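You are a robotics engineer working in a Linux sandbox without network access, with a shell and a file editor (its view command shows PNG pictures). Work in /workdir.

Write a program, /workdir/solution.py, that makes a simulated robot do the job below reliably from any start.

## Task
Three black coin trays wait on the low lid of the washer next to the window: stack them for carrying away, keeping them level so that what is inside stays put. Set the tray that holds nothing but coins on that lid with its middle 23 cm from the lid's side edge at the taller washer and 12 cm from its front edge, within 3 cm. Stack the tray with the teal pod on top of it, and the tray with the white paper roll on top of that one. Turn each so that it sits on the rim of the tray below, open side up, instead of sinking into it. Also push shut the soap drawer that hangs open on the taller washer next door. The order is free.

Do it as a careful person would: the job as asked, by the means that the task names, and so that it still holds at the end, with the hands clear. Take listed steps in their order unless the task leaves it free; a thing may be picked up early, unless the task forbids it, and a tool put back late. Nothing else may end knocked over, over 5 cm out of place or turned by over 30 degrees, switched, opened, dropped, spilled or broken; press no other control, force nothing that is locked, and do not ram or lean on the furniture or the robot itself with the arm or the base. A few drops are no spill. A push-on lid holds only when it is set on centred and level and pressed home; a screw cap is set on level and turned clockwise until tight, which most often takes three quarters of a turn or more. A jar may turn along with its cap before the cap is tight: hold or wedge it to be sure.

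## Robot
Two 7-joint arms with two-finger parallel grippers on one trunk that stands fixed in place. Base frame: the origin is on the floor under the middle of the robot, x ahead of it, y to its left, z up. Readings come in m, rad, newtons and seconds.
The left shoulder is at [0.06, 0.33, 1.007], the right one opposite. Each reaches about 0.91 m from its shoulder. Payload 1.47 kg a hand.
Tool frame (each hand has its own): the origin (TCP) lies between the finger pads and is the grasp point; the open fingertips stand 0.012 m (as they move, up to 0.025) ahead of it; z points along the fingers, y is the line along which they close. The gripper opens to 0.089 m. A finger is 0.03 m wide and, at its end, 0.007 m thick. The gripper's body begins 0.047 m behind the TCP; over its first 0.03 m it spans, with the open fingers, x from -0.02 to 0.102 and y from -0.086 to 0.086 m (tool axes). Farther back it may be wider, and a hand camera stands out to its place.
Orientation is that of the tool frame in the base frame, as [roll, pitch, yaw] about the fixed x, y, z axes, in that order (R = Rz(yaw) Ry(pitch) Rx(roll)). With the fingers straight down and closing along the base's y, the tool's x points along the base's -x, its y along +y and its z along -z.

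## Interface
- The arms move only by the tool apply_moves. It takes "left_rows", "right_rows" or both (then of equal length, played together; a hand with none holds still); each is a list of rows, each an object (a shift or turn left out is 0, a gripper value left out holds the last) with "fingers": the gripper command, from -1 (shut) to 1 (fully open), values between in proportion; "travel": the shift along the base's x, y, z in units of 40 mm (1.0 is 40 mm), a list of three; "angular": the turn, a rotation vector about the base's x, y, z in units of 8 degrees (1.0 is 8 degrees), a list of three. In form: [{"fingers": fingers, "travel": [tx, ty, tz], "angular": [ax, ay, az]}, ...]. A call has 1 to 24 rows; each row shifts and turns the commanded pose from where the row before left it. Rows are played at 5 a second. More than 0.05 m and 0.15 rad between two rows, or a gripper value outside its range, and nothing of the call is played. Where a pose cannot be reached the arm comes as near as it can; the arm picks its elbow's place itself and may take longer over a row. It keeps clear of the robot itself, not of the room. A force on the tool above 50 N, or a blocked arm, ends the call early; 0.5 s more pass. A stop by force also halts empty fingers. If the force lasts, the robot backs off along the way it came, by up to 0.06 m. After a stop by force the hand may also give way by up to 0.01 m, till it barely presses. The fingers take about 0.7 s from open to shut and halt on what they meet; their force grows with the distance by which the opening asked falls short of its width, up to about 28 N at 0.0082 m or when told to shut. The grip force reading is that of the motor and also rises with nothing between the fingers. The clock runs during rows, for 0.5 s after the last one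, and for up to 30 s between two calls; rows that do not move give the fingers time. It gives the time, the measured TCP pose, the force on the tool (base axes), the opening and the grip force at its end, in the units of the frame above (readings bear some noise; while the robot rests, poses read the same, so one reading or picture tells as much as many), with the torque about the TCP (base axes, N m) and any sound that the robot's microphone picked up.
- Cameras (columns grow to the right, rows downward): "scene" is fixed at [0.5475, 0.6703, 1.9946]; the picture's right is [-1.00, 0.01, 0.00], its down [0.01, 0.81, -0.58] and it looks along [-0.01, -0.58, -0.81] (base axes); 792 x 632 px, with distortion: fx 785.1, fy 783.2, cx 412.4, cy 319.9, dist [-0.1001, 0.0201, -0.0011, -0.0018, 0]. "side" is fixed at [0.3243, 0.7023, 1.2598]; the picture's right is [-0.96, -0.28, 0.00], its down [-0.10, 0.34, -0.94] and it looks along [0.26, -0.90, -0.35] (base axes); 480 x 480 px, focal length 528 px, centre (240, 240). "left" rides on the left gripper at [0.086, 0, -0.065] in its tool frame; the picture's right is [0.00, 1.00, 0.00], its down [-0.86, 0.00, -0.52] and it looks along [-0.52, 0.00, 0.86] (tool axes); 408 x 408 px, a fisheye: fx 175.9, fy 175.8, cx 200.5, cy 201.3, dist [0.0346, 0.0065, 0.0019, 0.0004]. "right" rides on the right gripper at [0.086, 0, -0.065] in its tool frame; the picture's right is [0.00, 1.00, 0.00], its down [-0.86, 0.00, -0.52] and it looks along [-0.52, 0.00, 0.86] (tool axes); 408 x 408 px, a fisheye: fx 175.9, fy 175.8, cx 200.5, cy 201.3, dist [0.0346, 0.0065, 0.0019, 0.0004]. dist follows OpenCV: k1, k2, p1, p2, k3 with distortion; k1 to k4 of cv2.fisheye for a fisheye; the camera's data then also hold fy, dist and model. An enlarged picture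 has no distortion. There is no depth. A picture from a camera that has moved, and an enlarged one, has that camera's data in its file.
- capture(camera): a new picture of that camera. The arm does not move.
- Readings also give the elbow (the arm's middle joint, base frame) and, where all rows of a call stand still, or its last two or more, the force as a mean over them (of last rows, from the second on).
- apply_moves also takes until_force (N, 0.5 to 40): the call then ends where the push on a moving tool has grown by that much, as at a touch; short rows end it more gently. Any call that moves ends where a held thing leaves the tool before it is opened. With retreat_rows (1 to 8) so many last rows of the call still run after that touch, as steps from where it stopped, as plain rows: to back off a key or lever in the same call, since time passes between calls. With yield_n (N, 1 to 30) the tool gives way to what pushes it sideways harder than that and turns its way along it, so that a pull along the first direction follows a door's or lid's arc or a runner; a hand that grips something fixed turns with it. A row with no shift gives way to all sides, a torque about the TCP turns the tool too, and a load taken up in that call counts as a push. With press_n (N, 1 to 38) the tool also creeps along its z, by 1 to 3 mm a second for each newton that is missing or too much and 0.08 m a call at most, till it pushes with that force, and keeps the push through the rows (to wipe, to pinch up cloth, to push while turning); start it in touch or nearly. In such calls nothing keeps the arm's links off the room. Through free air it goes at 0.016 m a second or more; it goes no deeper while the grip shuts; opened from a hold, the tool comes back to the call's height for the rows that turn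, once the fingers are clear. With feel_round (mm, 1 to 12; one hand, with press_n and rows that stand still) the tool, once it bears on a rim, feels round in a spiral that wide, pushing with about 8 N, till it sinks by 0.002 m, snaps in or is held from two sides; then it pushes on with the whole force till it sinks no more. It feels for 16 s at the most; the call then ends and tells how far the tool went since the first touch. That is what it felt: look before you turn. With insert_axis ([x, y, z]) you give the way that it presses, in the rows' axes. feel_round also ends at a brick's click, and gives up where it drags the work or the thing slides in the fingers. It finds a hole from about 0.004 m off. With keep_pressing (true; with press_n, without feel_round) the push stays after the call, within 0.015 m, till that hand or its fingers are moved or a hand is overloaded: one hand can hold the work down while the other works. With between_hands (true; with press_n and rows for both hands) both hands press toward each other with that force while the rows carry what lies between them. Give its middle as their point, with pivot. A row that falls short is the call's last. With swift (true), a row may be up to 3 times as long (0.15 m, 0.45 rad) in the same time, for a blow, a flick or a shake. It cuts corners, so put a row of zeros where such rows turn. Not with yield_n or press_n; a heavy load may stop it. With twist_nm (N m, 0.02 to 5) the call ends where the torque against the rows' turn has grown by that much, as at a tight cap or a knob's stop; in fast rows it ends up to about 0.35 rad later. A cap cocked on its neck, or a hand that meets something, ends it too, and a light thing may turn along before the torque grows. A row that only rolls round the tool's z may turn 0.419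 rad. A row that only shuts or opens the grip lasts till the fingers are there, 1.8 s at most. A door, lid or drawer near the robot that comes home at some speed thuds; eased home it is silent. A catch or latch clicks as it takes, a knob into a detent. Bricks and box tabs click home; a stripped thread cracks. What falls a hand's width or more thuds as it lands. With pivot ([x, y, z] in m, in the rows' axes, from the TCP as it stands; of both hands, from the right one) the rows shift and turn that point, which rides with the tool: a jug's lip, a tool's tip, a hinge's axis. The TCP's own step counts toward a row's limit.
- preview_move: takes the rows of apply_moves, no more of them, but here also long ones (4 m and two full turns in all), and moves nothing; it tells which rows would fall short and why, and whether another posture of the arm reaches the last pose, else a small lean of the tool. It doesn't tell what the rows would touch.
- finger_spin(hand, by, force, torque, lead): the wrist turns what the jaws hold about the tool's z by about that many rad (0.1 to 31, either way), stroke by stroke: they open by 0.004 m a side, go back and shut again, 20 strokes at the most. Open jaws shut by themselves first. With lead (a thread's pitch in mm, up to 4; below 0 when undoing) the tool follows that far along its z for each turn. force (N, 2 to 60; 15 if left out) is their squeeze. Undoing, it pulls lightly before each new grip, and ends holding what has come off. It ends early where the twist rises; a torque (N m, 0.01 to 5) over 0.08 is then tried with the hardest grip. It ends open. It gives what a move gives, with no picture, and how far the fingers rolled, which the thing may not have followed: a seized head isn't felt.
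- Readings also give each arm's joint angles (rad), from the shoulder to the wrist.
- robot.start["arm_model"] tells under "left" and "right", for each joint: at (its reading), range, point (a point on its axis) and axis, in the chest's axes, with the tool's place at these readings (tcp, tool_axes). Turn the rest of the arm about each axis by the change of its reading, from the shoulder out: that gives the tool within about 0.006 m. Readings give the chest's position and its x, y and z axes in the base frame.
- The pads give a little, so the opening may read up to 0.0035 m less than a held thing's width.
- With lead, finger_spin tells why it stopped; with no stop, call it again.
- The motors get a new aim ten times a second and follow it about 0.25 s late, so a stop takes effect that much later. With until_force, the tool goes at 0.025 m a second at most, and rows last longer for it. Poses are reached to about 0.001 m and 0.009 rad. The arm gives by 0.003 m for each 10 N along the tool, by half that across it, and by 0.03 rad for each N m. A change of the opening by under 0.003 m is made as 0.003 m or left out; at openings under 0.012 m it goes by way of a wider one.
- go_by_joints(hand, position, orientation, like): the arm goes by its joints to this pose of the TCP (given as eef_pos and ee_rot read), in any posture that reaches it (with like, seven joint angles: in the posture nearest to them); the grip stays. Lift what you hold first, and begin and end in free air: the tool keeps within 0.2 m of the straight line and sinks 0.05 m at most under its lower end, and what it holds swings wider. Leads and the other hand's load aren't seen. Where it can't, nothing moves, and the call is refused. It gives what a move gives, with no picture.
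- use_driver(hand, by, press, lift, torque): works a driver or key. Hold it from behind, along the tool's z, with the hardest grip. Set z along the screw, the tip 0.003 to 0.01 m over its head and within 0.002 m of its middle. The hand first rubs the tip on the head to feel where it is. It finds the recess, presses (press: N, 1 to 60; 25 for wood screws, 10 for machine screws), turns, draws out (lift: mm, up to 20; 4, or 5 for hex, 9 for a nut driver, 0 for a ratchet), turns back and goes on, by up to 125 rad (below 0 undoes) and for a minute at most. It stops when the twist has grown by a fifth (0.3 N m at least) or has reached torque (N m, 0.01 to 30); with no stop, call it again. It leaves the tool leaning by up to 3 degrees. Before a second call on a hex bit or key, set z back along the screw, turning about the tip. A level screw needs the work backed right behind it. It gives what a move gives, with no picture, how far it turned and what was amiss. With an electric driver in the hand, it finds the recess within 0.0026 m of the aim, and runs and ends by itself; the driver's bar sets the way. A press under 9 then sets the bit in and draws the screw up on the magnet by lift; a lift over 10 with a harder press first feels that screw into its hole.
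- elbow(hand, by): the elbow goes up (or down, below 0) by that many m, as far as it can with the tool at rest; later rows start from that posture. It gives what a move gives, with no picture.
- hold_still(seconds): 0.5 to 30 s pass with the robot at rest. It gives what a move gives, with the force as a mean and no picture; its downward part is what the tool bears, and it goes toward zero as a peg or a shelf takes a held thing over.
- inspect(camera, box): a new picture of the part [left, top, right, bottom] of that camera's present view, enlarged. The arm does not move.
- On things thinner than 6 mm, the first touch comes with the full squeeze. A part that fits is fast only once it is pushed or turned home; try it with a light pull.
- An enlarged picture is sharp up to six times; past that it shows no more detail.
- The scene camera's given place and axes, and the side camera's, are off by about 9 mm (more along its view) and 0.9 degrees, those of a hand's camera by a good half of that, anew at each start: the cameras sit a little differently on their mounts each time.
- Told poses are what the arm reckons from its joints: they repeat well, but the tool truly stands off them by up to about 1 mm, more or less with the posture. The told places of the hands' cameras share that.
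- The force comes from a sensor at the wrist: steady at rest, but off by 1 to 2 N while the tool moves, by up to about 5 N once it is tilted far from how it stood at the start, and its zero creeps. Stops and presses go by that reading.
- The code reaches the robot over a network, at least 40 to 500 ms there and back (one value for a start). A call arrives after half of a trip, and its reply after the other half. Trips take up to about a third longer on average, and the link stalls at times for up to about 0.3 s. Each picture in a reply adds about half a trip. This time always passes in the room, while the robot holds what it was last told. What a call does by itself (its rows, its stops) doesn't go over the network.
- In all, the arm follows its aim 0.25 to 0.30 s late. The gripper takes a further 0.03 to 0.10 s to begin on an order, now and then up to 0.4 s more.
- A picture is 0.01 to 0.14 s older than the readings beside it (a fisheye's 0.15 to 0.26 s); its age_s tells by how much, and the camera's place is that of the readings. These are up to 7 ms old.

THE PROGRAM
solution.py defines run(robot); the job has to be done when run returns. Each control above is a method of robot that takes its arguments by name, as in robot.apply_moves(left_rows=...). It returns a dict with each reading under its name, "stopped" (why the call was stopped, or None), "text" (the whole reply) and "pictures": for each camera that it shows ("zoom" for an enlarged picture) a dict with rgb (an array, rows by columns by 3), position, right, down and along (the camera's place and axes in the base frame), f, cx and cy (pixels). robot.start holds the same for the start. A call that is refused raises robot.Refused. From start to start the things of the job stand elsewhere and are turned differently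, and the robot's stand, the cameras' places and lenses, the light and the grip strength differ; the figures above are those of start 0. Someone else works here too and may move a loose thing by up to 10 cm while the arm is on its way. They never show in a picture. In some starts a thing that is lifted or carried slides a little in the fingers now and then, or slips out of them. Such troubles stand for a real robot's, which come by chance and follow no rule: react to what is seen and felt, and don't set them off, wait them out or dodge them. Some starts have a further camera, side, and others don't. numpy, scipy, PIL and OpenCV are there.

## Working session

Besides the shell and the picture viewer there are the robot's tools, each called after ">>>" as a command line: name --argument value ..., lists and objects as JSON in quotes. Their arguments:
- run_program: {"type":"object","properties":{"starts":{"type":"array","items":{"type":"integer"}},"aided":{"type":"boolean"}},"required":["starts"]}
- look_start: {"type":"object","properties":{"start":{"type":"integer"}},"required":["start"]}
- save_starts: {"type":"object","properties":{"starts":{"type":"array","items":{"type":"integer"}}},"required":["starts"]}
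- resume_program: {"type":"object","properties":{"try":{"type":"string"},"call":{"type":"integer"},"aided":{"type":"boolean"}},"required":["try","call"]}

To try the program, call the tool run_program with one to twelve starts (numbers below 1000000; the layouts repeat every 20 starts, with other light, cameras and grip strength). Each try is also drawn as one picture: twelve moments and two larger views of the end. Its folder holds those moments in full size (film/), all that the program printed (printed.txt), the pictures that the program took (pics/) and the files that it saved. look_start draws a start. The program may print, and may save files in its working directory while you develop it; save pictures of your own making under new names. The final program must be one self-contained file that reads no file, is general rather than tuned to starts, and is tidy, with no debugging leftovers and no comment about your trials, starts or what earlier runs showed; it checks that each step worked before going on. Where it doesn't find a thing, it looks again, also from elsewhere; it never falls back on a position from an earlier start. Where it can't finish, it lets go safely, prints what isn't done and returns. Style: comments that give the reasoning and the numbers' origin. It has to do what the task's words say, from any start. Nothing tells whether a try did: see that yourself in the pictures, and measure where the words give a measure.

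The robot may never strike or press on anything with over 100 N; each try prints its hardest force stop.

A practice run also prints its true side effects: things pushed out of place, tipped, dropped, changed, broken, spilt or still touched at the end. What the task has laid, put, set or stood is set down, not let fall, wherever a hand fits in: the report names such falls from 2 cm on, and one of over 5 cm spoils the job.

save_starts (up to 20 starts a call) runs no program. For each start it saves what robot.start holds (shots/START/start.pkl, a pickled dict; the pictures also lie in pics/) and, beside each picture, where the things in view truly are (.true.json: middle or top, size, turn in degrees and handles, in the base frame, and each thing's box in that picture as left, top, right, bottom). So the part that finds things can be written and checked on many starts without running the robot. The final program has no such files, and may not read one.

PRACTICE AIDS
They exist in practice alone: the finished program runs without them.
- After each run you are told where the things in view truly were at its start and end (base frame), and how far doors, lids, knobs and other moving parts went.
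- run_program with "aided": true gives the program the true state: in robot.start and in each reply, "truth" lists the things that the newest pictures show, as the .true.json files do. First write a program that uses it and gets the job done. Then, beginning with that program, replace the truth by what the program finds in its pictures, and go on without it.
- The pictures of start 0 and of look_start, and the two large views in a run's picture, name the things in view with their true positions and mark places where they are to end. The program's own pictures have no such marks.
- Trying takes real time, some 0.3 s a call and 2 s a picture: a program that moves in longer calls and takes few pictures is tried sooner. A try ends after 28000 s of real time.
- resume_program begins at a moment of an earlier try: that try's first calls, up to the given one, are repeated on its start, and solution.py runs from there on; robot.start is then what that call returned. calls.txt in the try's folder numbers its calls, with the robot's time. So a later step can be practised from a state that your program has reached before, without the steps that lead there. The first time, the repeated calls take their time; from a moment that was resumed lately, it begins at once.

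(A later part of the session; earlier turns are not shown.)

>>> run_program --starts '[0,4,19,12,7,10]' --aided true

```text
start 0: the program ran to its end; ended at 188 s after 95 calls; force stops 0; side effects: none; picture: runs/007_start0/film.png
truly, at the start (base frame, m): washer 1 coin tray middle [0.718, 0.009, 0.933], turned -90.0 degrees; washer 4 lid top [0.74, -0.211, 0.905], turned -90.0 degrees; washer 2 coin tray middle [0.73, -0.22, 0.933], turned -90.0 degrees; washer 3 coin tray middle [0.73, -0.37, 0.933], turned -90.0 degrees; washer 3 soap drawer middle [0.556, 0.207, 0.794], slid to 0.1 (shut 0.0, open 0.15); washer 3 stop key middle [0.607, 0.335, 0.934], slid to -0.0 (shut 0.0, open 0.003); quarter middle [0.676, -0.006, 0.91], turned -108.0 degrees; washer 3 start key middle [0.607, 0.385, 0.934], slid to -0.0 (shut 0.0, open 0.003); quarter middle [0.704, -0.007, 0.91], turned 57.0 degrees
truly, at the end (base frame, m): washer 1 coin tray middle [0.72, -0.099, 0.933], turned -90.0 degrees; washer 4 lid top [0.74, -0.211, 0.905], turned -90.0 degrees; washer 2 coin tray middle [0.719, -0.098, 0.989], turned 0.0 degrees; washer 3 coin tray middle [0.72, -0.097, 1.045], turned -90.0 degrees; washer 3 soap drawer middle [0.656, 0.207, 0.794], slid to -0.0 (shut 0.0, open 0.15); washer 3 hot key middle [0.611, 0.612, 0.959], slid to -0.0 (shut 0.0, open 0.003); washer 3 warm key middle [0.611, 0.578, 0.959], slid to -0.0 (shut 0.0, open 0.003); washer 3 cold key middle [0.611, 0.544, 0.959], slid to -0.0 (shut 0.0, open 0.003); washer 3 normal key middle [0.606, 0.612, 0.927], slid to -0.0 (shut 0.0, open 0.003); washer 3 gentle key middle [0.606, 0.578, 0.927], slid to -0.0 (shut 0.0, open 0.003); washer 3 quick key middle [0.606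, 0.544, 0.927], slid to -0.0 (shut 0.0, open 0.003); washer 3 rinse key middle [0.606, 0.51, 0.927], slid to -0.0 (shut 0.0, open 0.003); sliding window middle [0.214, -0.72, 1.423], slid to 0.0 (shut 0.0, open 0.55)
truly, parts that move: washer 3 soap drawer slides from 0 (shut) to 150 (open) mm: 100 at the start, -0 to 100 on the way, -0 at the end; washer 3 stop key slides from 0 (shut) to 3 (open) mm: -0 at the start, -0 to -0 on the way, -0 at the end; washer 3 start key slides from 0 (shut) to 3 (open) mm: -0 at the start, -0 to -0 on the way, -0 at the end; sliding window slides from 0 (shut) to 550 (open) mm: 0 at the start, 0 to 0 on the way, 0 at the end; washer 3 hot key slides from 0 (shut) to 3 (open) mm: -0 at the start, -0 to -0 on the way, -0 at the end; washer 3 warm key slides from 0 (shut) to 3 (open) mm: -0 at the start, -0 to -0 on the way, -0 at the end; washer 3 cold key slides from 0 (shut) to 3 (open) mm: -0 at the start, -0 to -0 on the way, -0 at the end; washer 3 normal key slides from 0 (shut) to 3 (open) mm: -0 at the start, -0 to -0 on the way, -0 at the end

start 4: the program ran to its end; ended at 153 s after 95 calls; force stops 0; side effects: none; picture: runs/007_start4/film.png
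truly, at the start (base frame, m): washer 1 coin tray middle [0.555, -0.384, 0.933], turned -135.0 degrees; washer 4 lid top [0.41, -0.566, 0.905], turned -135.0 degrees; washer 2 coin tray middle [0.396, -0.566, 0.933], turned -135.0 degrees; washer 3 coin tray middle [0.29, -0.672, 0.933], turned -135.0 degrees; washer 3 soap drawer middle [0.575, -0.14, 0.794], slid to 0.1 (shut 0.0, open 0.15); dollar coin middle [0.378, -0.525, 0.91], turned -28.0 degrees; quarter middle [0.397, -0.545, 0.91], turned 127.0 degrees; quarter middle [0.534, -0.385, 0.91], turned 12.0 degrees; quarter middle [0.355, -0.547, 0.91], turned -102.0 degrees; quarter middle [0.417, -0.564, 0.91], turned 102.0 degrees; dollar coin middle [0.554, -0.405, 0.91], turned 59.0 degrees; detergent pod middle [0.417, -0.587, 0.92], turned -135.0 degrees; quarter middle [0.376, -0.566, 0.91], turned -115.0 degrees; dollar coin middle [0.536, -0.343, 0.91], turned -153.0 degrees; quarter middle [0.556, -0.363, 0.91], turned 17.0 degrees; dollar coin middle [0.395, -0.587, 0.91], turned -81.0 degrees
truly, at the end (base frame, m): washer 1 coin tray middle [0.475, -0.474, 0.933], turned -136.0 degrees; washer 4 lid top [0.41, -0.566, 0.905], turned -135.0 degrees; washer 2 coin tray middle [0.474, -0.475, 0.989], turned -45.0 degrees; washer 3 coin tray middle [0.475, -0.475, 1.045], turned -135.0 degrees; washer 3 soap drawer middle [0.646, -0.211, 0.794], slid to -0.0 (shut 0.0, open 0.15); quarter middle [0.434, -0.456, 1.022], turned 75.0 degrees; dollar coin middle [0.457, -0.433, 1.022], turned -50.0 degrees; ticket roll middle [0.475, -0.474, 1.051], turned -135.0 degrees; quarter middle [0.454, -0.476, 1.022], turned -78.0 degrees; quarter middle [0.477, -0.453, 1.022], turned 21.0 degrees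; detergent pod middle [0.495, -0.453, 0.976], turned -45.0 degrees; quarter middle [0.475, -0.495, 0.966], turned -25.0 degrees; quarter middle [0.436, -0.454, 0.91], turned -154.0 degrees; dollar coin middle [0.457, -0.433, 0.91], turned -154.0 degrees; quarter middle [0.454, -0.475, 0.91], turned 12.0 degrees; washer 4 start key middle [0.553, -0.645, 0.971], slid to -0.0 (shut 0.0, open 0.003)
truly, parts that move: washer 3 soap drawer slides from 0 (shut) to 150 (open) mm: 100 at the start, -0 to 100 on the way, -0 at the end; washer 4 cold key slides from 0 (shut) to 3 (open) mm: -0 at the start, -0 to -0 on the way, -0 at the end; washer 4 quick key slides from 0 (shut) to 3 (open) mm: -0 at the start, -0 to -0 on the way, -0 at the end; washer 4 rinse key slides from 0 (shut) to 3 (open) mm: -0 at the start, -0 to -0 on the way, -0 at the end; washer 4 warm key slides from 0 (shut) to 3 (open) mm: -0 at the start, -0 to -0 on the way, -0 at the end; washer 4 gentle key slides from 0 (shut) to 3 (open) mm: -0 at the start, -0 to -0 on the way, -0 at the end; washer 4 normal key slides from 0 (shut) to 3 (open) mm: -0 at the start, -0 to -0 on the way, -0 at the end; washer 4 start key slides from 0 (shut) to 3 (open) mm: -0 at the start, -0 to -0 on the way, -0 at the end

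start 19: the program ran to its end; ended at 185 s after 97 calls; force stops 0; side effects: none; picture: runs/007_start19/film.png
truly, at the start (base frame, m): washer 1 coin tray middle [0.749, 0.174, 0.933], turned -90.0 degrees; washer 4 lid top [0.74, -0.111, 0.905], turned -90.0 degrees; washer 2 coin tray middle [0.73, -0.12, 0.933], turned -90.0 degrees; washer 3 coin tray middle [0.73, -0.27, 0.933], turned -90.0 degrees; washer 3 soap drawer middle [0.556, 0.307, 0.794], slid to 0.1 (shut 0.0, open 0.15); quarter middle [0.688, -0.136, 0.91], turned -57.0 degrees; dollar coin middle [0.688, -0.104, 0.91], turned 17.0 degrees; dollar coin middle [0.688, -0.254, 0.91], turned -5.0 degrees; washer 3 stop key middle [0.607, 0.435, 0.934], slid to -0.0 (shut 0.0, open 0.003); quarter middle [0.716, -0.135, 0.91], turned -70.0 degrees; quarter middle [0.716, -0.105, 0.91], turned 172.0 degrees; quarter middle [0.688, -0.286, 0.91], turned 120.0 degrees
truly, at the end (base frame, m): washer 1 coin tray middle [0.721, -0.001, 0.933], turned -90.0 degrees; washer 4 lid top [0.74, -0.111, 0.905], turned -90.0 degrees; washer 2 coin tray middle [0.721, -0.002, 0.989], turned 0.0 degrees; washer 3 coin tray middle [0.721, -0.001, 1.045], turned -90.0 degrees; washer 3 soap drawer middle [0.656, 0.307, 0.794], slid to -0.0 (shut 0.0, open 0.15); sliding window middle [0.214, -0.62, 1.423], slid to 0.0 (shut 0.0, open 0.55); washer 3 rinse key middle [0.606, 0.61, 0.927], slid to -0.0 (shut 0.0, open 0.003); washer 3 quick key middle [0.606, 0.644, 0.927], slid to -0.0 (shut 0.0, open 0.003); washer 3 start key middle [0.607, 0.485, 0.934], slid to -0.0 (shut 0.0, open 0.003); washer 3 stop key middle [0.607, 0.435, 0.934], slid to -0.0 (shut 0.0, open 0.003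)
truly, parts that move: washer 3 soap drawer slides from 0 (shut) to 150 (open) mm: 100 at the start, -0 to 100 on the way, -0 at the end; washer 3 stop key slides from 0 (shut) to 3 (open) mm: -0 at the start, -0 to -0 on the way, -0 at the end; sliding window slides from 0 (shut) to 550 (open) mm: 0 at the start, 0 to 0 on the way, 0 at the end; washer 3 cold key slides from 0 (shut) to 3 (open) mm: -0 at the start, -0 to -0 on the way, -0 at the end; washer 3 warm key slides from 0 (shut) to 3 (open) mm: -0 at the start, -0 to -0 on the way, -0 at the end; washer 3 hot key slides from 0 (shut) to 3 (open) mm: -0 at the start, -0 to -0 on the way, -0 at the end; washer 3 rinse key slides from 0 (shut) to 3 (open) mm: -0 at the start, -0 to -0 on the way, -0 at the end; washer 3 quick key slides from 0 (shut) to 3 (open) mm: -0 at the start, -0 to -0 on the way, -0 at the end

start 12: the program ran to its end; ended at 195 s after 114 calls; force stops 0; side effects: none; picture: runs/007_start12/film.png
truly, at the start (base frame, m): washer 1 coin tray middle [0.493, -0.456, 0.933], turned -135.0 degrees; washer 4 lid top [0.339, -0.637, 0.905], turned -135.0 degrees; washer 2 coin tray middle [0.325, -0.636, 0.933], turned -135.0 degrees; washer 3 coin tray middle [0.219, -0.742, 0.933], turned -135.0 degrees; washer 3 soap drawer middle [0.505, -0.211, 0.794], slid to 0.1 (shut 0.0, open 0.15); quarter middle [0.472, -0.458, 0.91], turned 12.0 degrees; dollar coin middle [0.307, -0.595, 0.91], turned -28.0 degrees; quarter middle [0.326, -0.616, 0.91], turned 127.0 degrees; dollar coin middle [0.492, -0.477, 0.91], turned 59.0 degrees; dollar coin middle [0.474, -0.415, 0.91], turned -153.0 degrees; quarter middle [0.494, -0.435, 0.91], turned 17.0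 degrees; quarter middle [0.347, -0.635, 0.91], turned 102.0 degrees; quarter middle [0.284, -0.618, 0.91], turned -102.0 degrees; detergent pod middle [0.347, -0.658, 0.92], turned -135.0 degrees; quarter middle [0.305, -0.637, 0.91], turned -115.0 degrees; quarter middle [0.514, -0.455, 0.91], turned -125.0 degrees
truly, at the end (base frame, m): washer 1 coin tray middle [0.404, -0.544, 0.933], turned -135.0 degrees; washer 4 lid top [0.339, -0.637, 0.905], turned -135.0 degrees; washer 2 coin tray middle [0.404, -0.544, 0.989], turned -45.0 degrees; washer 3 coin tray middle [0.404, -0.545, 1.045], turned -134.0 degrees; washer 3 soap drawer middle [0.575, -0.282, 0.794], slid to 0.0 (shut 0.0, open 0.15); dollar coin middle [0.385, -0.504, 1.022], turned -49.0 degrees; quarter middle [0.363, -0.527, 1.022], turned 75.0 degrees; ticket roll middle [0.403, -0.544, 1.051], turned -135.0 degrees; quarter middle [0.445, -0.563, 1.022], turned 77.0 degrees; detergent pod middle [0.425, -0.523, 0.976], turned -45.0 degrees; quarter middle [0.405, -0.565, 0.966], turned -25.0 degrees; dollar coin middle [0.385, -0.504, 0.91], turned -152.0 degrees; quarter middle [0.363, -0.525, 0.91], turned -153.0 degrees; quarter middle [0.382, -0.546, 0.91], turned 13.0 degrees; dollar coin middle [0.402, -0.565, 0.91], turned 59.0 degrees; washer 4 cold key middle [0.598, -0.606, 0.996], slid to -0.0 (shut 0.0, open 0.003)
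truly, parts that move: washer 3 soap drawer slides from 0 (shut) to 150 (open) mm: 100 at the start, -0 to 100 on the way, 0 at the end; washer 4 cold key slides from 0 (shut) to 3 (open) mm: -0 at the start, -0 to -0 on the way, -0 at the end; washer 4 quick key slides from 0 (shut) to 3 (open) mm: -0 at the start, -0 to -0 on the way, -0 at the end; washer 4 warm key slides from 0 (shut) to 3 (open) mm: -0 at the start, -0 to -0 on the way, -0 at the end; washer 4 rinse key slides from 0 (shut) to 3 (open) mm: -0 at the start, -0 to -0 on the way, -0 at the end; washer 4 gentle key slides from 0 (shut) to 3 (open) mm: -0 at the start, -0 to -0 on the way, -0 at the end; washer 4 start key slides from 0 (shut) to 3 (open) mm: -0 at the start, -0 to -0 on the way, -0 at the end; washer 4 stop key slides from 0 (shut) to 3 (open) mm: -0 at the start, -0 to -0 on the way, -0 at the end

start 7: the program ran to its end; ended at 178 s after 94 calls; force stops 0; side effects: none; picture: runs/007_start7/film.png
truly, at the start (base frame, m): washer 1 coin tray middle [0.692, 0.046, 0.933], turned -90.0 degrees; washer 4 lid top [0.69, -0.211, 0.905], turned -90.0 degrees; washer 2 coin tray middle [0.68, -0.22, 0.933], turned -90.0 degrees; washer 3 coin tray middle [0.68, -0.37, 0.933], turned -90.0 degrees; washer 3 soap drawer middle [0.506, 0.207, 0.794], slid to 0.1 (shut 0.0, open 0.15); quarter middle [0.65, 0.031, 0.91], turned -108.0 degrees; washer 3 stop key middle [0.557, 0.335, 0.934], slid to -0.0 (shut 0.0, open 0.003); quarter middle [0.638, -0.236, 0.91], turned -57.0 degrees; quarter middle [0.678, 0.03, 0.91], turned 57.0 degrees; quarter middle [0.666, -0.235, 0.91], turned -70.0 degrees; washer 3 start key middle [0.557, 0.385, 0.934],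 slid to -0.0 (shut 0.0, open 0.003); dollar coin middle [0.706, 0.03, 0.91], turned 104.0 degrees
truly, at the end (base frame, m): washer 1 coin tray middle [0.67, -0.1, 0.933], turned -90.0 degrees; washer 4 lid top [0.69, -0.211, 0.905], turned -90.0 degrees; washer 2 coin tray middle [0.67, -0.101, 0.989], turned 0.0 degrees; washer 3 coin tray middle [0.67, -0.101, 1.045], turned -90.0 degrees; washer 3 soap drawer middle [0.606, 0.207, 0.794], slid to 0.0 (shut 0.0, open 0.15); washer 3 hot key middle [0.561, 0.612, 0.959], slid to -0.0 (shut 0.0, open 0.003); washer 3 warm key middle [0.561, 0.578, 0.959], slid to -0.0 (shut 0.0, open 0.003); washer 3 cold key middle [0.561, 0.544, 0.959], slid to -0.0 (shut 0.0, open 0.003); washer 3 normal key middle [0.556, 0.612, 0.927], slid to -0.0 (shut 0.0, open 0.003); washer 3 gentle key middle [0.556, 0.578, 0.927], slid to -0.0 (shut 0.0, open 0.003); washer 3 quick key middle [0.556, 0.544, 0.927], slid to -0.0 (shut 0.0, open 0.003); washer 3 rinse key middle [0.556, 0.51, 0.927], slid to -0.0 (shut 0.0, open 0.003); washer 3 vault lock middle [0.59, 0.725, 0.93], turned to 0.0 degrees (shut 0.0, open 90.0); washer 3 start key middle [0.557, 0.385, 0.934], slid to -0.0 (shut 0.0, open 0.003); sliding window middle [0.164, -0.72, 1.423], slid to 0.0 (shut 0.0, open 0.55); quarter middle [0.628, -0.118, 1.022], turned 120.0 degrees
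truly, parts that move: washer 3 soap drawer slides from 0 (shut) to 150 (open) mm: 100 at the start, -0 to 100 on the way, 0 at the end; washer 3 stop key slides from 0 (shut) to 3 (open) mm: -0 at the start, -0 to -0 on the way, -0 at the end; washer 3 start key slides from 0 (shut) to 3 (open) mm: -0 at the start, -0 to -0 on the way, -0 at the end; sliding window slides from 0 (shut) to 550 (open) mm: 0 at the start, 0 to 0 on the way, 0 at the end; washer 3 hot key slides from 0 (shut) to 3 (open) mm: -0 at the start, -0 to -0 on the way, -0 at the end; washer 3 warm key slides from 0 (shut) to 3 (open) mm: -0 at the start, -0 to -0 on the way, -0 at the end; washer 3 cold key slides from 0 (shut) to 3 (open) mm: -0 at the start, -0 to -0 on the way, -0 at the end; washer 3 normal key slides from 0 (shut) to 3 (open) mm: -0 at the start, -0 to -0 on the way, -0 at the end

start 10: the program ran to its end; ended at 242 s after 132 calls; force stops 0; side effects: none; picture: runs/007_start10/film.png
truly, at the start (base frame, m): washer 1 coin tray middle [0.61, -0.348, 0.933], turned -135.0 degrees; washer 4 lid top [0.41, -0.566, 0.905], turned -135.0 degrees; washer 2 coin tray middle [0.396, -0.566, 0.933], turned -135.0 degrees; washer 3 coin tray middle [0.29, -0.672, 0.933], turned -135.0 degrees; washer 3 soap drawer middle [0.575, -0.14, 0.794], slid to 0.1 (shut 0.0, open 0.15); quarter middle [0.355, -0.547, 0.91], turned -102.0 degrees; quarter middle [0.397, -0.545, 0.91], turned 127.0 degrees; quarter middle [0.376, -0.566, 0.91], turned -115.0 degrees; quarter middle [0.417, -0.564, 0.91], turned 102.0 degrees; detergent pod middle [0.417, -0.587, 0.92], turned -135.0 degrees; dollar coin middle [0.395, -0.587, 0.91], turned -81.0 degrees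; ticket roll middle [0.29, -0.672, 0.939], turned -135.0 degrees; quarter middle [0.569, -0.329, 0.91], turned -153.0 degrees; quarter middle [0.588, -0.349, 0.91], turned 12.0 degrees; dollar coin middle [0.608, -0.369, 0.91], turned 59.0 degrees; washer 4 start key middle [0.553, -0.645, 0.971], slid to -0.0 (shut 0.0, open 0.003)
truly, at the end (base frame, m): washer 1 coin tray middle [0.475, -0.474, 0.933], turned -135.0 degrees; washer 4 lid top [0.41, -0.566, 0.905], turned -135.0 degrees; washer 2 coin tray middle [0.475, -0.472, 0.989], turned -45.0 degrees; washer 3 coin tray middle [0.475, -0.471, 1.045], turned -135.0 degrees; washer 3 soap drawer middle [0.646, -0.211, 0.794], slid to -0.0 (shut 0.0, open 0.15); quarter middle [0.434, -0.453, 1.022], turned 75.0 degrees; dollar coin middle [0.457, -0.43, 1.022], turned -50.0 degrees; ticket roll middle [0.475, -0.471, 1.051], turned -135.0 degrees; quarter middle [0.454, -0.472, 1.022], turned -77.0 degrees; quarter middle [0.477, -0.45, 1.022], turned 21.0 degrees; detergent pod middle [0.498, -0.453, 0.976], turned -46.0 degrees; dollar coin middle [0.497, -0.475, 0.966], turned 9.0 degrees; quarter middle [0.437, -0.453, 0.91], turned -154.0 degrees; dollar coin middle [0.459, -0.431, 0.91], turned -153.0 degrees; quarter middle [0.456, -0.474, 0.91], turned 12.0 degrees; dollar coin middle [0.476, -0.494, 0.91], turned 59.0 degrees
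truly, parts that move: washer 3 soap drawer slides from 0 (shut) to 150 (open) mm: 100 at the start, -0 to 100 on the way, -0 at the end; washer 4 start key slides from 0 (shut) to 3 (open) mm: -0 at the start, -0 to -0 on the way, -0 at the end; washer 4 hot key slides from 0 (shut) to 3 (open) mm: -0 at the start, -0 to -0 on the way, -0 at the end; washer 4 warm key slides from 0 (shut) to 3 (open) mm: -0 at the start, -0 to -0 on the way, -0 at the end; washer 4 normal key slides from 0 (shut) to 3 (open) mm: -0 at the start, -0 to -0 on the way, -0 at the end; washer 4 gentle key slides from 0 (shut) to 3 (open) mm: -0 at the start, -0 to -0 on the way, -0 at the end; washer 4 cold key slides from 0 (shut) to 3 (open) mm: -0 at the start, -0 to -0 on the way, -0 at the end; washer 4 quick key slides from 0 (shut) to 3 (open) mm: -0 at the start, -0 to -0 on the way, -0 at the end
```

```bash
cd /workdir; grep -h "MOVED\|plan" runs/007_*/log.txt | cut -c1-40 | tr '\n' ';'; echo; for s in 12 10; do echo == $s; grep "^grip\|^lift\|^over\|^open" runs/007_start$s/log.txt | python3 -c "
import sys,re
for l in sys.stdin:
    a,b=l.split(' w ');  print(a[:62], b[:7], 'LEFT' if 'held thing' in b else '', re.findall(r'\[(\'.*?\')\]',b), ' '.join(re.findall(r'\d:\[[^\]]*\] y\S+ t\d+',b)).replace(', ',','))
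"; done; for s in 0 4 19 12 7 10; do echo == $s; grep "^push" runs/007_start$s/log.txt | awk '{printf "%s/%s/%s ", $2,$3,$NF}'; echo; grep -o "\['[^]]*\]" runs/007_start$s/log.txt; done
```

```text
plan 1 right 25 0.5842575910362968;plan 2 right 30 0.6325889652003454;plan 3 right 25 0.5936457327074223;plan 1 right 25 0.41578407234372605;plan 2 right 25 0.40091143941401297;plan 2 right 25 0.40091143941401297;plan 2 right 25 0.40091143941401297;plan 3 right 25 0.38486063458029435;plan 1 right 25 0.318231240612074;plan 2 right 25 0.3963498971382584;plan 3 right 25 0.35323477105840473;plan 3 right 25 0.35323477105840473;plan 1 left 25 0.6174577624834289;plan 2 right 45 0.6307694513146754;plan 3 right 25 0.6342789408851638;plan 1 right 25 0.3650662051602782;plan 2 right 25 0.40074011077874644;plan 3 right 25 0.38438567937421053;plan 1 right 25 0.5808677831592054;plan 2 right 25 0.5935861553019198;plan 3 right 25 0.5527394315157093;
== 12
grip 32.2 right [ 0.4673 -0.4818  0.9569] F [-0.5 -0.6  0.5] 0.0029   [] 1:[0.493,-0.456,0.933] y-135.0 t0 2:[0.325,-0.636,0.933] y-135.0 t0 3:[0.219,-0.742,0.933] y-135.0 t0
lift 34.3 right [ 0.4674 -0.482   0.9716] F [-0.4 -0.6 -1.1] 0.0029   [] 1:[0.493,-0.456,0.948] y-135.0 t0 2:[0.325,-0.636,0.933] y-135.0 t0 3:[0.219,-0.742,0.933] y-135.0 t0
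over 37.5 right [ 0.3772 -0.5707  0.9722] F [-0.5 -0.5 -0.8] 0.0029   [] 1:[0.403,-0.545,0.948] y-135.0 t0 2:[0.325,-0.636,0.933] y-135.0 t0 3:[0.219,-0.742,0.933] y-135.0 t0
open 44.0 right [ 0.3779 -0.5701  0.9566] F [-0.5 -0.5  0.3] 0.026    [] 1:[0.404,-0.544,0.933] y-135.0 t0 2:[0.325,-0.636,0.933] y-135.0 t0 3:[0.219,-0.742,0.933] y-135.0 t0
grip 63.6 right [ 0.325  -0.6364  0.9469] F [-0.6 -0.6  0.6] 0.076    [] 1:[0.404,-0.544,0.933] y-135.0 t0 2:[0.325,-0.637,0.933] y-135.0 t0 3:[0.219,-0.742,0.933] y-135.0 t0
lift 66.5 right [ 0.3252 -0.6359  1.0177] F [-0.5 -0.6 -1. ] 0.076    [] 1:[0.404,-0.544,0.933] y-135.0 t0 2:[0.325,-0.636,1.004] y-135.0 t0 3:[0.219,-0.742,0.933] y-135.0 t0
over 71.6 right [ 0.4035 -0.5447  1.0179] F [ 0.6 -0.2 -1.6] 0.076    [] 1:[0.404,-0.544,0.933] y-135.0 t0 2:[0.404,-0.544,0.997] y-45.0 t1 3:[0.219,-0.742,0.933] y-135.0 t0
open 76.4 right [ 0.4039 -0.5449  1.0103] F [ 0.5 -0.2 -0.4] 0.0888   [] 1:[0.404,-0.544,0.933] y-135.0 t0 2:[0.404,-0.544,0.989] y-45.0 t0 3:[0.219,-0.742,0.933] y-135.0 t0
grip 98.0 right [ 0.2194 -0.7421  0.9468] F [-0.1 -0.4  2.6] 0.076    [] 1:[0.404,-0.544,0.933] y-135.0 t0 2:[0.404,-0.544,0.989] y-45.0 t0 3:[0.22,-0.742,0.933] y-135.0 t0
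lift 100.3 right [ 0.2187 -0.7425  1.0208] F [-0.7 -0.7 -0.1] 0.0 sto LEFT [] 1:[0.404,-0.544,0.933] y-135.0 t0 2:[0.404,-0.544,0.989] y-45.0 t0 3:[0.22,-0.743,0.933] y-136.0 t0
open 104.5 right [ 0.2188 -0.7421  1.0508] F [-0.5 -0.7  0.1] 0.0888   [] 1:[0.404,-0.544,0.933] y-135.0 t0 2:[0.404,-0.544,0.989] y-45.0 t0 3:[0.22,-0.743,0.933] y-136.0 t0
grip 125.4 right [ 0.2197 -0.7433  0.9464] F [-0.7 -0.4 -0.1] 0.076    [] 1:[0.404,-0.544,0.933] y-135.0 t0 2:[0.404,-0.544,0.989] y-45.0 t0 3:[0.22,-0.743,0.933] y-136.0 t0
lift 128.9 right [ 0.2196 -0.7425  1.0736] F [-0.6 -0.3 -1.7] 0.076    [] 1:[0.404,-0.544,0.933] y-135.0 t0 2:[0.404,-0.544,0.989] y-45.0 t0 3:[0.22,-0.743,1.06] y-136.0 t0
over 133.7 right [ 0.4039 -0.5446  1.073 ] F [-0.6 -0.6 -1.9] 0.076    [] 1:[0.404,-0.544,0.933] y-135.0 t0 2:[0.404,-0.544,0.989] y-45.0 t0 3:[0.404,-0.544,1.059] y-134.0 t0
open 140.1 right [ 0.4043 -0.545   1.0586] F [-0.3 -0.6  0.2] 0.0888   [] 1:[0.404,-0.544,0.933] y-135.0 t0 2:[0.404,-0.544,0.989] y-45.0 t0 3:[0.404,-0.545,1.045] y-134.0 t0
== 10
grip 35.0 right [ 0.5833 -0.3729  0.9573] F [-0.4 -0.2  0.2] 0.0028   [] 1:[0.609,-0.348,0.933] y-135.0 t0 2:[0.396,-0.566,0.933] y-135.0 t0 3:[0.29,-0.672,0.933] y-135.0 t0
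lift 37.6 right [ 0.5835 -0.373   0.9734] F [ 0.3 -0.5  2.5] 0.0028   [] 1:[0.61,-0.348,0.933] y-135.0 t0 2:[0.396,-0.566,0.933] y-135.0 t0 3:[0.29,-0.672,0.933] y-135.0 t0
over 41.7 right [ 0.449  -0.4992  0.9735] F [0.5 1.1 3.6] 0.0028   [] 1:[0.476,-0.474,0.933] y-135.0 t0 2:[0.396,-0.566,0.933] y-135.0 t0 3:[0.29,-0.672,0.933] y-135.0 t0
open 45.7 right [ 0.4484 -0.4997  0.9734] F [ 0.2 -0.1  0.2] 0.026    [] 1:[0.475,-0.474,0.933] y-135.0 t0 2:[0.396,-0.566,0.933] y-135.0 t0 3:[0.29,-0.672,0.933] y-135.0 t0
grip 68.0 right [ 0.3961 -0.5657  0.946 ] F [-0.3  0.  -0.1] 0.076    [] 1:[0.475,-0.474,0.933] y-135.0 t0 2:[0.396,-0.565,0.933] y-135.0 t0 3:[0.29,-0.672,0.933] y-135.0 t0
lift 71.4 right [ 0.3968 -0.5662  1.0169] F [-0.1 -0.4  0. ] 0.0 sto LEFT [] 1:[0.475,-0.474,0.933] y-135.0 t0 2:[0.396,-0.566,0.933] y-135.0 t0 3:[0.29,-0.672,0.933] y-135.0 t0
open 76.1 right [ 0.3963 -0.5658  1.0469] F [-0.5 -0.4 -0.1] 0.0888   [] 1:[0.475,-0.474,0.933] y-135.0 t0 2:[0.396,-0.566,0.933] y-135.0 t0 3:[0.29,-0.672,0.933] y-135.0 t0
grip 98.0 right [ 0.3961 -0.5657  0.9463] F [-0.2 -0.5  0. ] 0.076    [] 1:[0.475,-0.474,0.933] y-135.0 t0 2:[0.397,-0.565,0.933] y-135.0 t0 3:[0.29,-0.672,0.933] y-135.0 t0
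lift 100.7 right [ 0.3958 -0.566   1.0136] F [-0.7 -0.1  0. ] 0.0048  LEFT [] 1:[0.475,-0.474,0.933] y-135.0 t0 2:[0.398,-0.566,0.933] y-135.0 t0 3:[0.29,-0.672,0.933] y-135.0 t0
open 105.4 right [ 0.3954 -0.566   1.0437] F [-0.3 -0.2  0. ] 0.0888   [] 1:[0.475,-0.474,0.933] y-135.0 t0 2:[0.398,-0.566,0.933] y-135.0 t0 3:[0.29,-0.672,0.933] y-135.0 t0
grip 127.6 right [ 0.3973 -0.5663  0.9464] F [-0.7  0.1  0.1] 0.076    [] 1:[0.475,-0.474,0.933] y-135.0 t0 2:[0.398,-0.566,0.933] y-135.0 t0 3:[0.29,-0.672,0.933] y-135.0 t0
lift 130.9 right [ 0.3978 -0.5666  1.0172] F [-0.3 -0.1 -1.2] 0.076    [] 1:[0.475,-0.474,0.933] y-135.0 t0 2:[0.398,-0.566,1.004] y-135.0 t0 3:[0.29,-0.672,0.933] y-135.0 t0
over 136.5 right [ 0.4746 -0.4748  1.0173] F [-0.6 -0.2 -1. ] 0.076    [] 1:[0.475,-0.474,0.933] y-135.0 t0 2:[0.475,-0.473,1.004] y-45.0 t0 3:[0.29,-0.672,0.933] y-135.0 t0
open 143.6 right [ 0.4751 -0.4744  1.0026] F [-0.6  0.   0.3] 0.0888   [] 1:[0.475,-0.474,0.933] y-135.0 t0 2:[0.475,-0.472,0.989] y-45.0 t0 3:[0.29,-0.672,0.933] y-135.0 t0
grip 168.4 right [ 0.2903 -0.6721  0.9466] F [-0.6 -0.2  0.1] 0.076    [] 1:[0.475,-0.474,0.933] y-135.0 t0 2:[0.475,-0.472,0.989] y-45.0 t0 3:[0.291,-0.671,0.933] y-134.0 t0
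lift 172.3 right [ 0.2897 -0.6723  1.0728] F [-0.4 -0.2 -2.2] 0.076    [] 1:[0.475,-0.474,0.933] y-135.0 t0 2:[0.475,-0.472,0.989] y-45.0 t0 3:[0.29,-0.671,1.059] y-134.0 t0
over 177.5 right [ 0.476 -0.471  1.073] F [-0.3  0.  -2.2] 0.076    [] 1:[0.475,-0.474,0.933] y-135.0 t0 2:[0.475,-0.472,0.989] y-45.0 t0 3:[0.476,-0.47,1.059] y-135.0 t0
open 184.2 right [ 0.4757 -0.4714  1.0588] F [-0.3 -0.2  0. ] 0.0888   [] 1:[0.475,-0.474,0.933] y-135.0 t0 2:[0.475,-0.472,0.989] y-45.0 t0 3:[0.475,-0.471,1.045] y-135.0 t0
== 0
-0.1905/0.0/0.1 -0.1699/-0.1/0.1 -0.1508/-1.4/0.0942 -0.1305/-1.1/0.074 -0.1105/-1.2/0.0542 -0.0905/-1.5/0.0341 -0.0706/-1.1/0.0141 -0.0661/-1.3/0.0098 -0.0625/-0.6/0.0061 -0.0594/-2.9/0.0034 -0.0579/-6.0/0.0026 -0.0554/-7.6/0.0003 -0.0545/-11.3/-0.0 -0.0543/-17.1/-0.0 -0.0541/-22.9/-0.0 -0.0540/-28.6/-0.0 -0.0538/-33.6/-0.0 
['heard: click']
== 4
-0.1906/0.3/0.1 -0.1703/0.4/0.1 -0.1508/-0.8/0.0935 -0.1307/-0.4/0.0733 -0.1115/-0.8/0.0543 -0.0916/-0.4/0.0341 -0.0716/-0.9/0.0141 -0.0676/-0.8/0.0102 -0.0634/0.1/0.0057 -0.0607/-2.3/0.0037 -0.0591/-6.2/0.0033 -0.0581/-11.2/0.0026 -0.0575/-14.7/0.0022 -0.0551/-18.5/-0.0 -0.0549/-23.7/-0.0 -0.0547/-29.6/-0.0 -0.0547/-35.0/-0.0 
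['heard: click']
== 19
-0.1901/-0.1/0.1 -0.1701/-0.3/0.1 -0.1507/-0.8/0.0939 -0.1304/-1.0/0.0735 -0.1104/-1.3/0.0535 -0.0905/-1.5/0.0336 -0.0701/-0.7/0.0129 -0.0672/-1.0/0.0102 -0.0619/-0.9/0.005 -0.0602/-2.8/0.0036 -0.0588/-6.6/0.0031 -0.0579/-9.8/0.0026 -0.0555/-12.0/0.0005 -0.0550/-16.7/-0.0 -0.0548/-21.8/-0.0 -0.0544/-28.1/-0.0 -0.0542/-33.4/-0.0 
['heard: click']
== 12
-0.1899/0.8/0.1 -0.1697/1.1/0.1 -0.1504/-0.1/0.0934 -0.1305/-0.3/0.0735 -0.1106/-0.1/0.0536 -0.0908/-0.5/0.0338 -0.0707/-0.2/0.0137 -0.0678/-0.2/0.0107 -0.0630/-0.6/0.0062 -0.0598/-1.8/0.0033 -0.0581/-5.0/0.0023 -0.0552/-7.6/-0.0 -0.0547/-11.5/-0.0 -0.0547/-17.1/-0.0 -0.0544/-23.9/-0.0 -0.0542/-29.5/-0.0 -0.0540/-35.1/-0.0 
['heard: click']
== 7
-0.1907/-0.9/0.1 -0.1703/-0.6/0.1 -0.1505/-1.6/0.0933 -0.1303/-0.9/0.073 -0.1103/-1.4/0.053 -0.0904/-1.5/0.0331 -0.0703/-1.2/0.013 -0.0671/-1.8/0.0099 -0.0624/-1.4/0.0052 -0.0600/-4.4/0.0035 -0.0587/-8.2/0.0031 -0.0575/-12.6/0.0024 -0.0549/-15.4/-0.0 -0.0548/-20.3/-0.0 -0.0549/-26.2/-0.0 -0.0547/-32.9/-0.0 
['heard: click']
== 10
-0.1899/-0.2/0.1 -0.1704/-0.1/0.1 -0.1508/-1.1/0.0936 -0.1308/-0.8/0.0734 -0.1110/-0.9/0.0539 -0.0912/-1.0/0.034 -0.0715/-1.4/0.0144 -0.0675/-1.0/0.0104 -0.0634/-1.4/0.0065 -0.0605/-2.1/0.0037 -0.0587/-5.9/0.0032 -0.0574/-10.6/0.0025 -0.0551/-13.1/0.0003 -0.0547/-18.4/-0.0 -0.0545/-23.5/-0.0 -0.0540/-30.5/-0.0 
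['heard: click']
```

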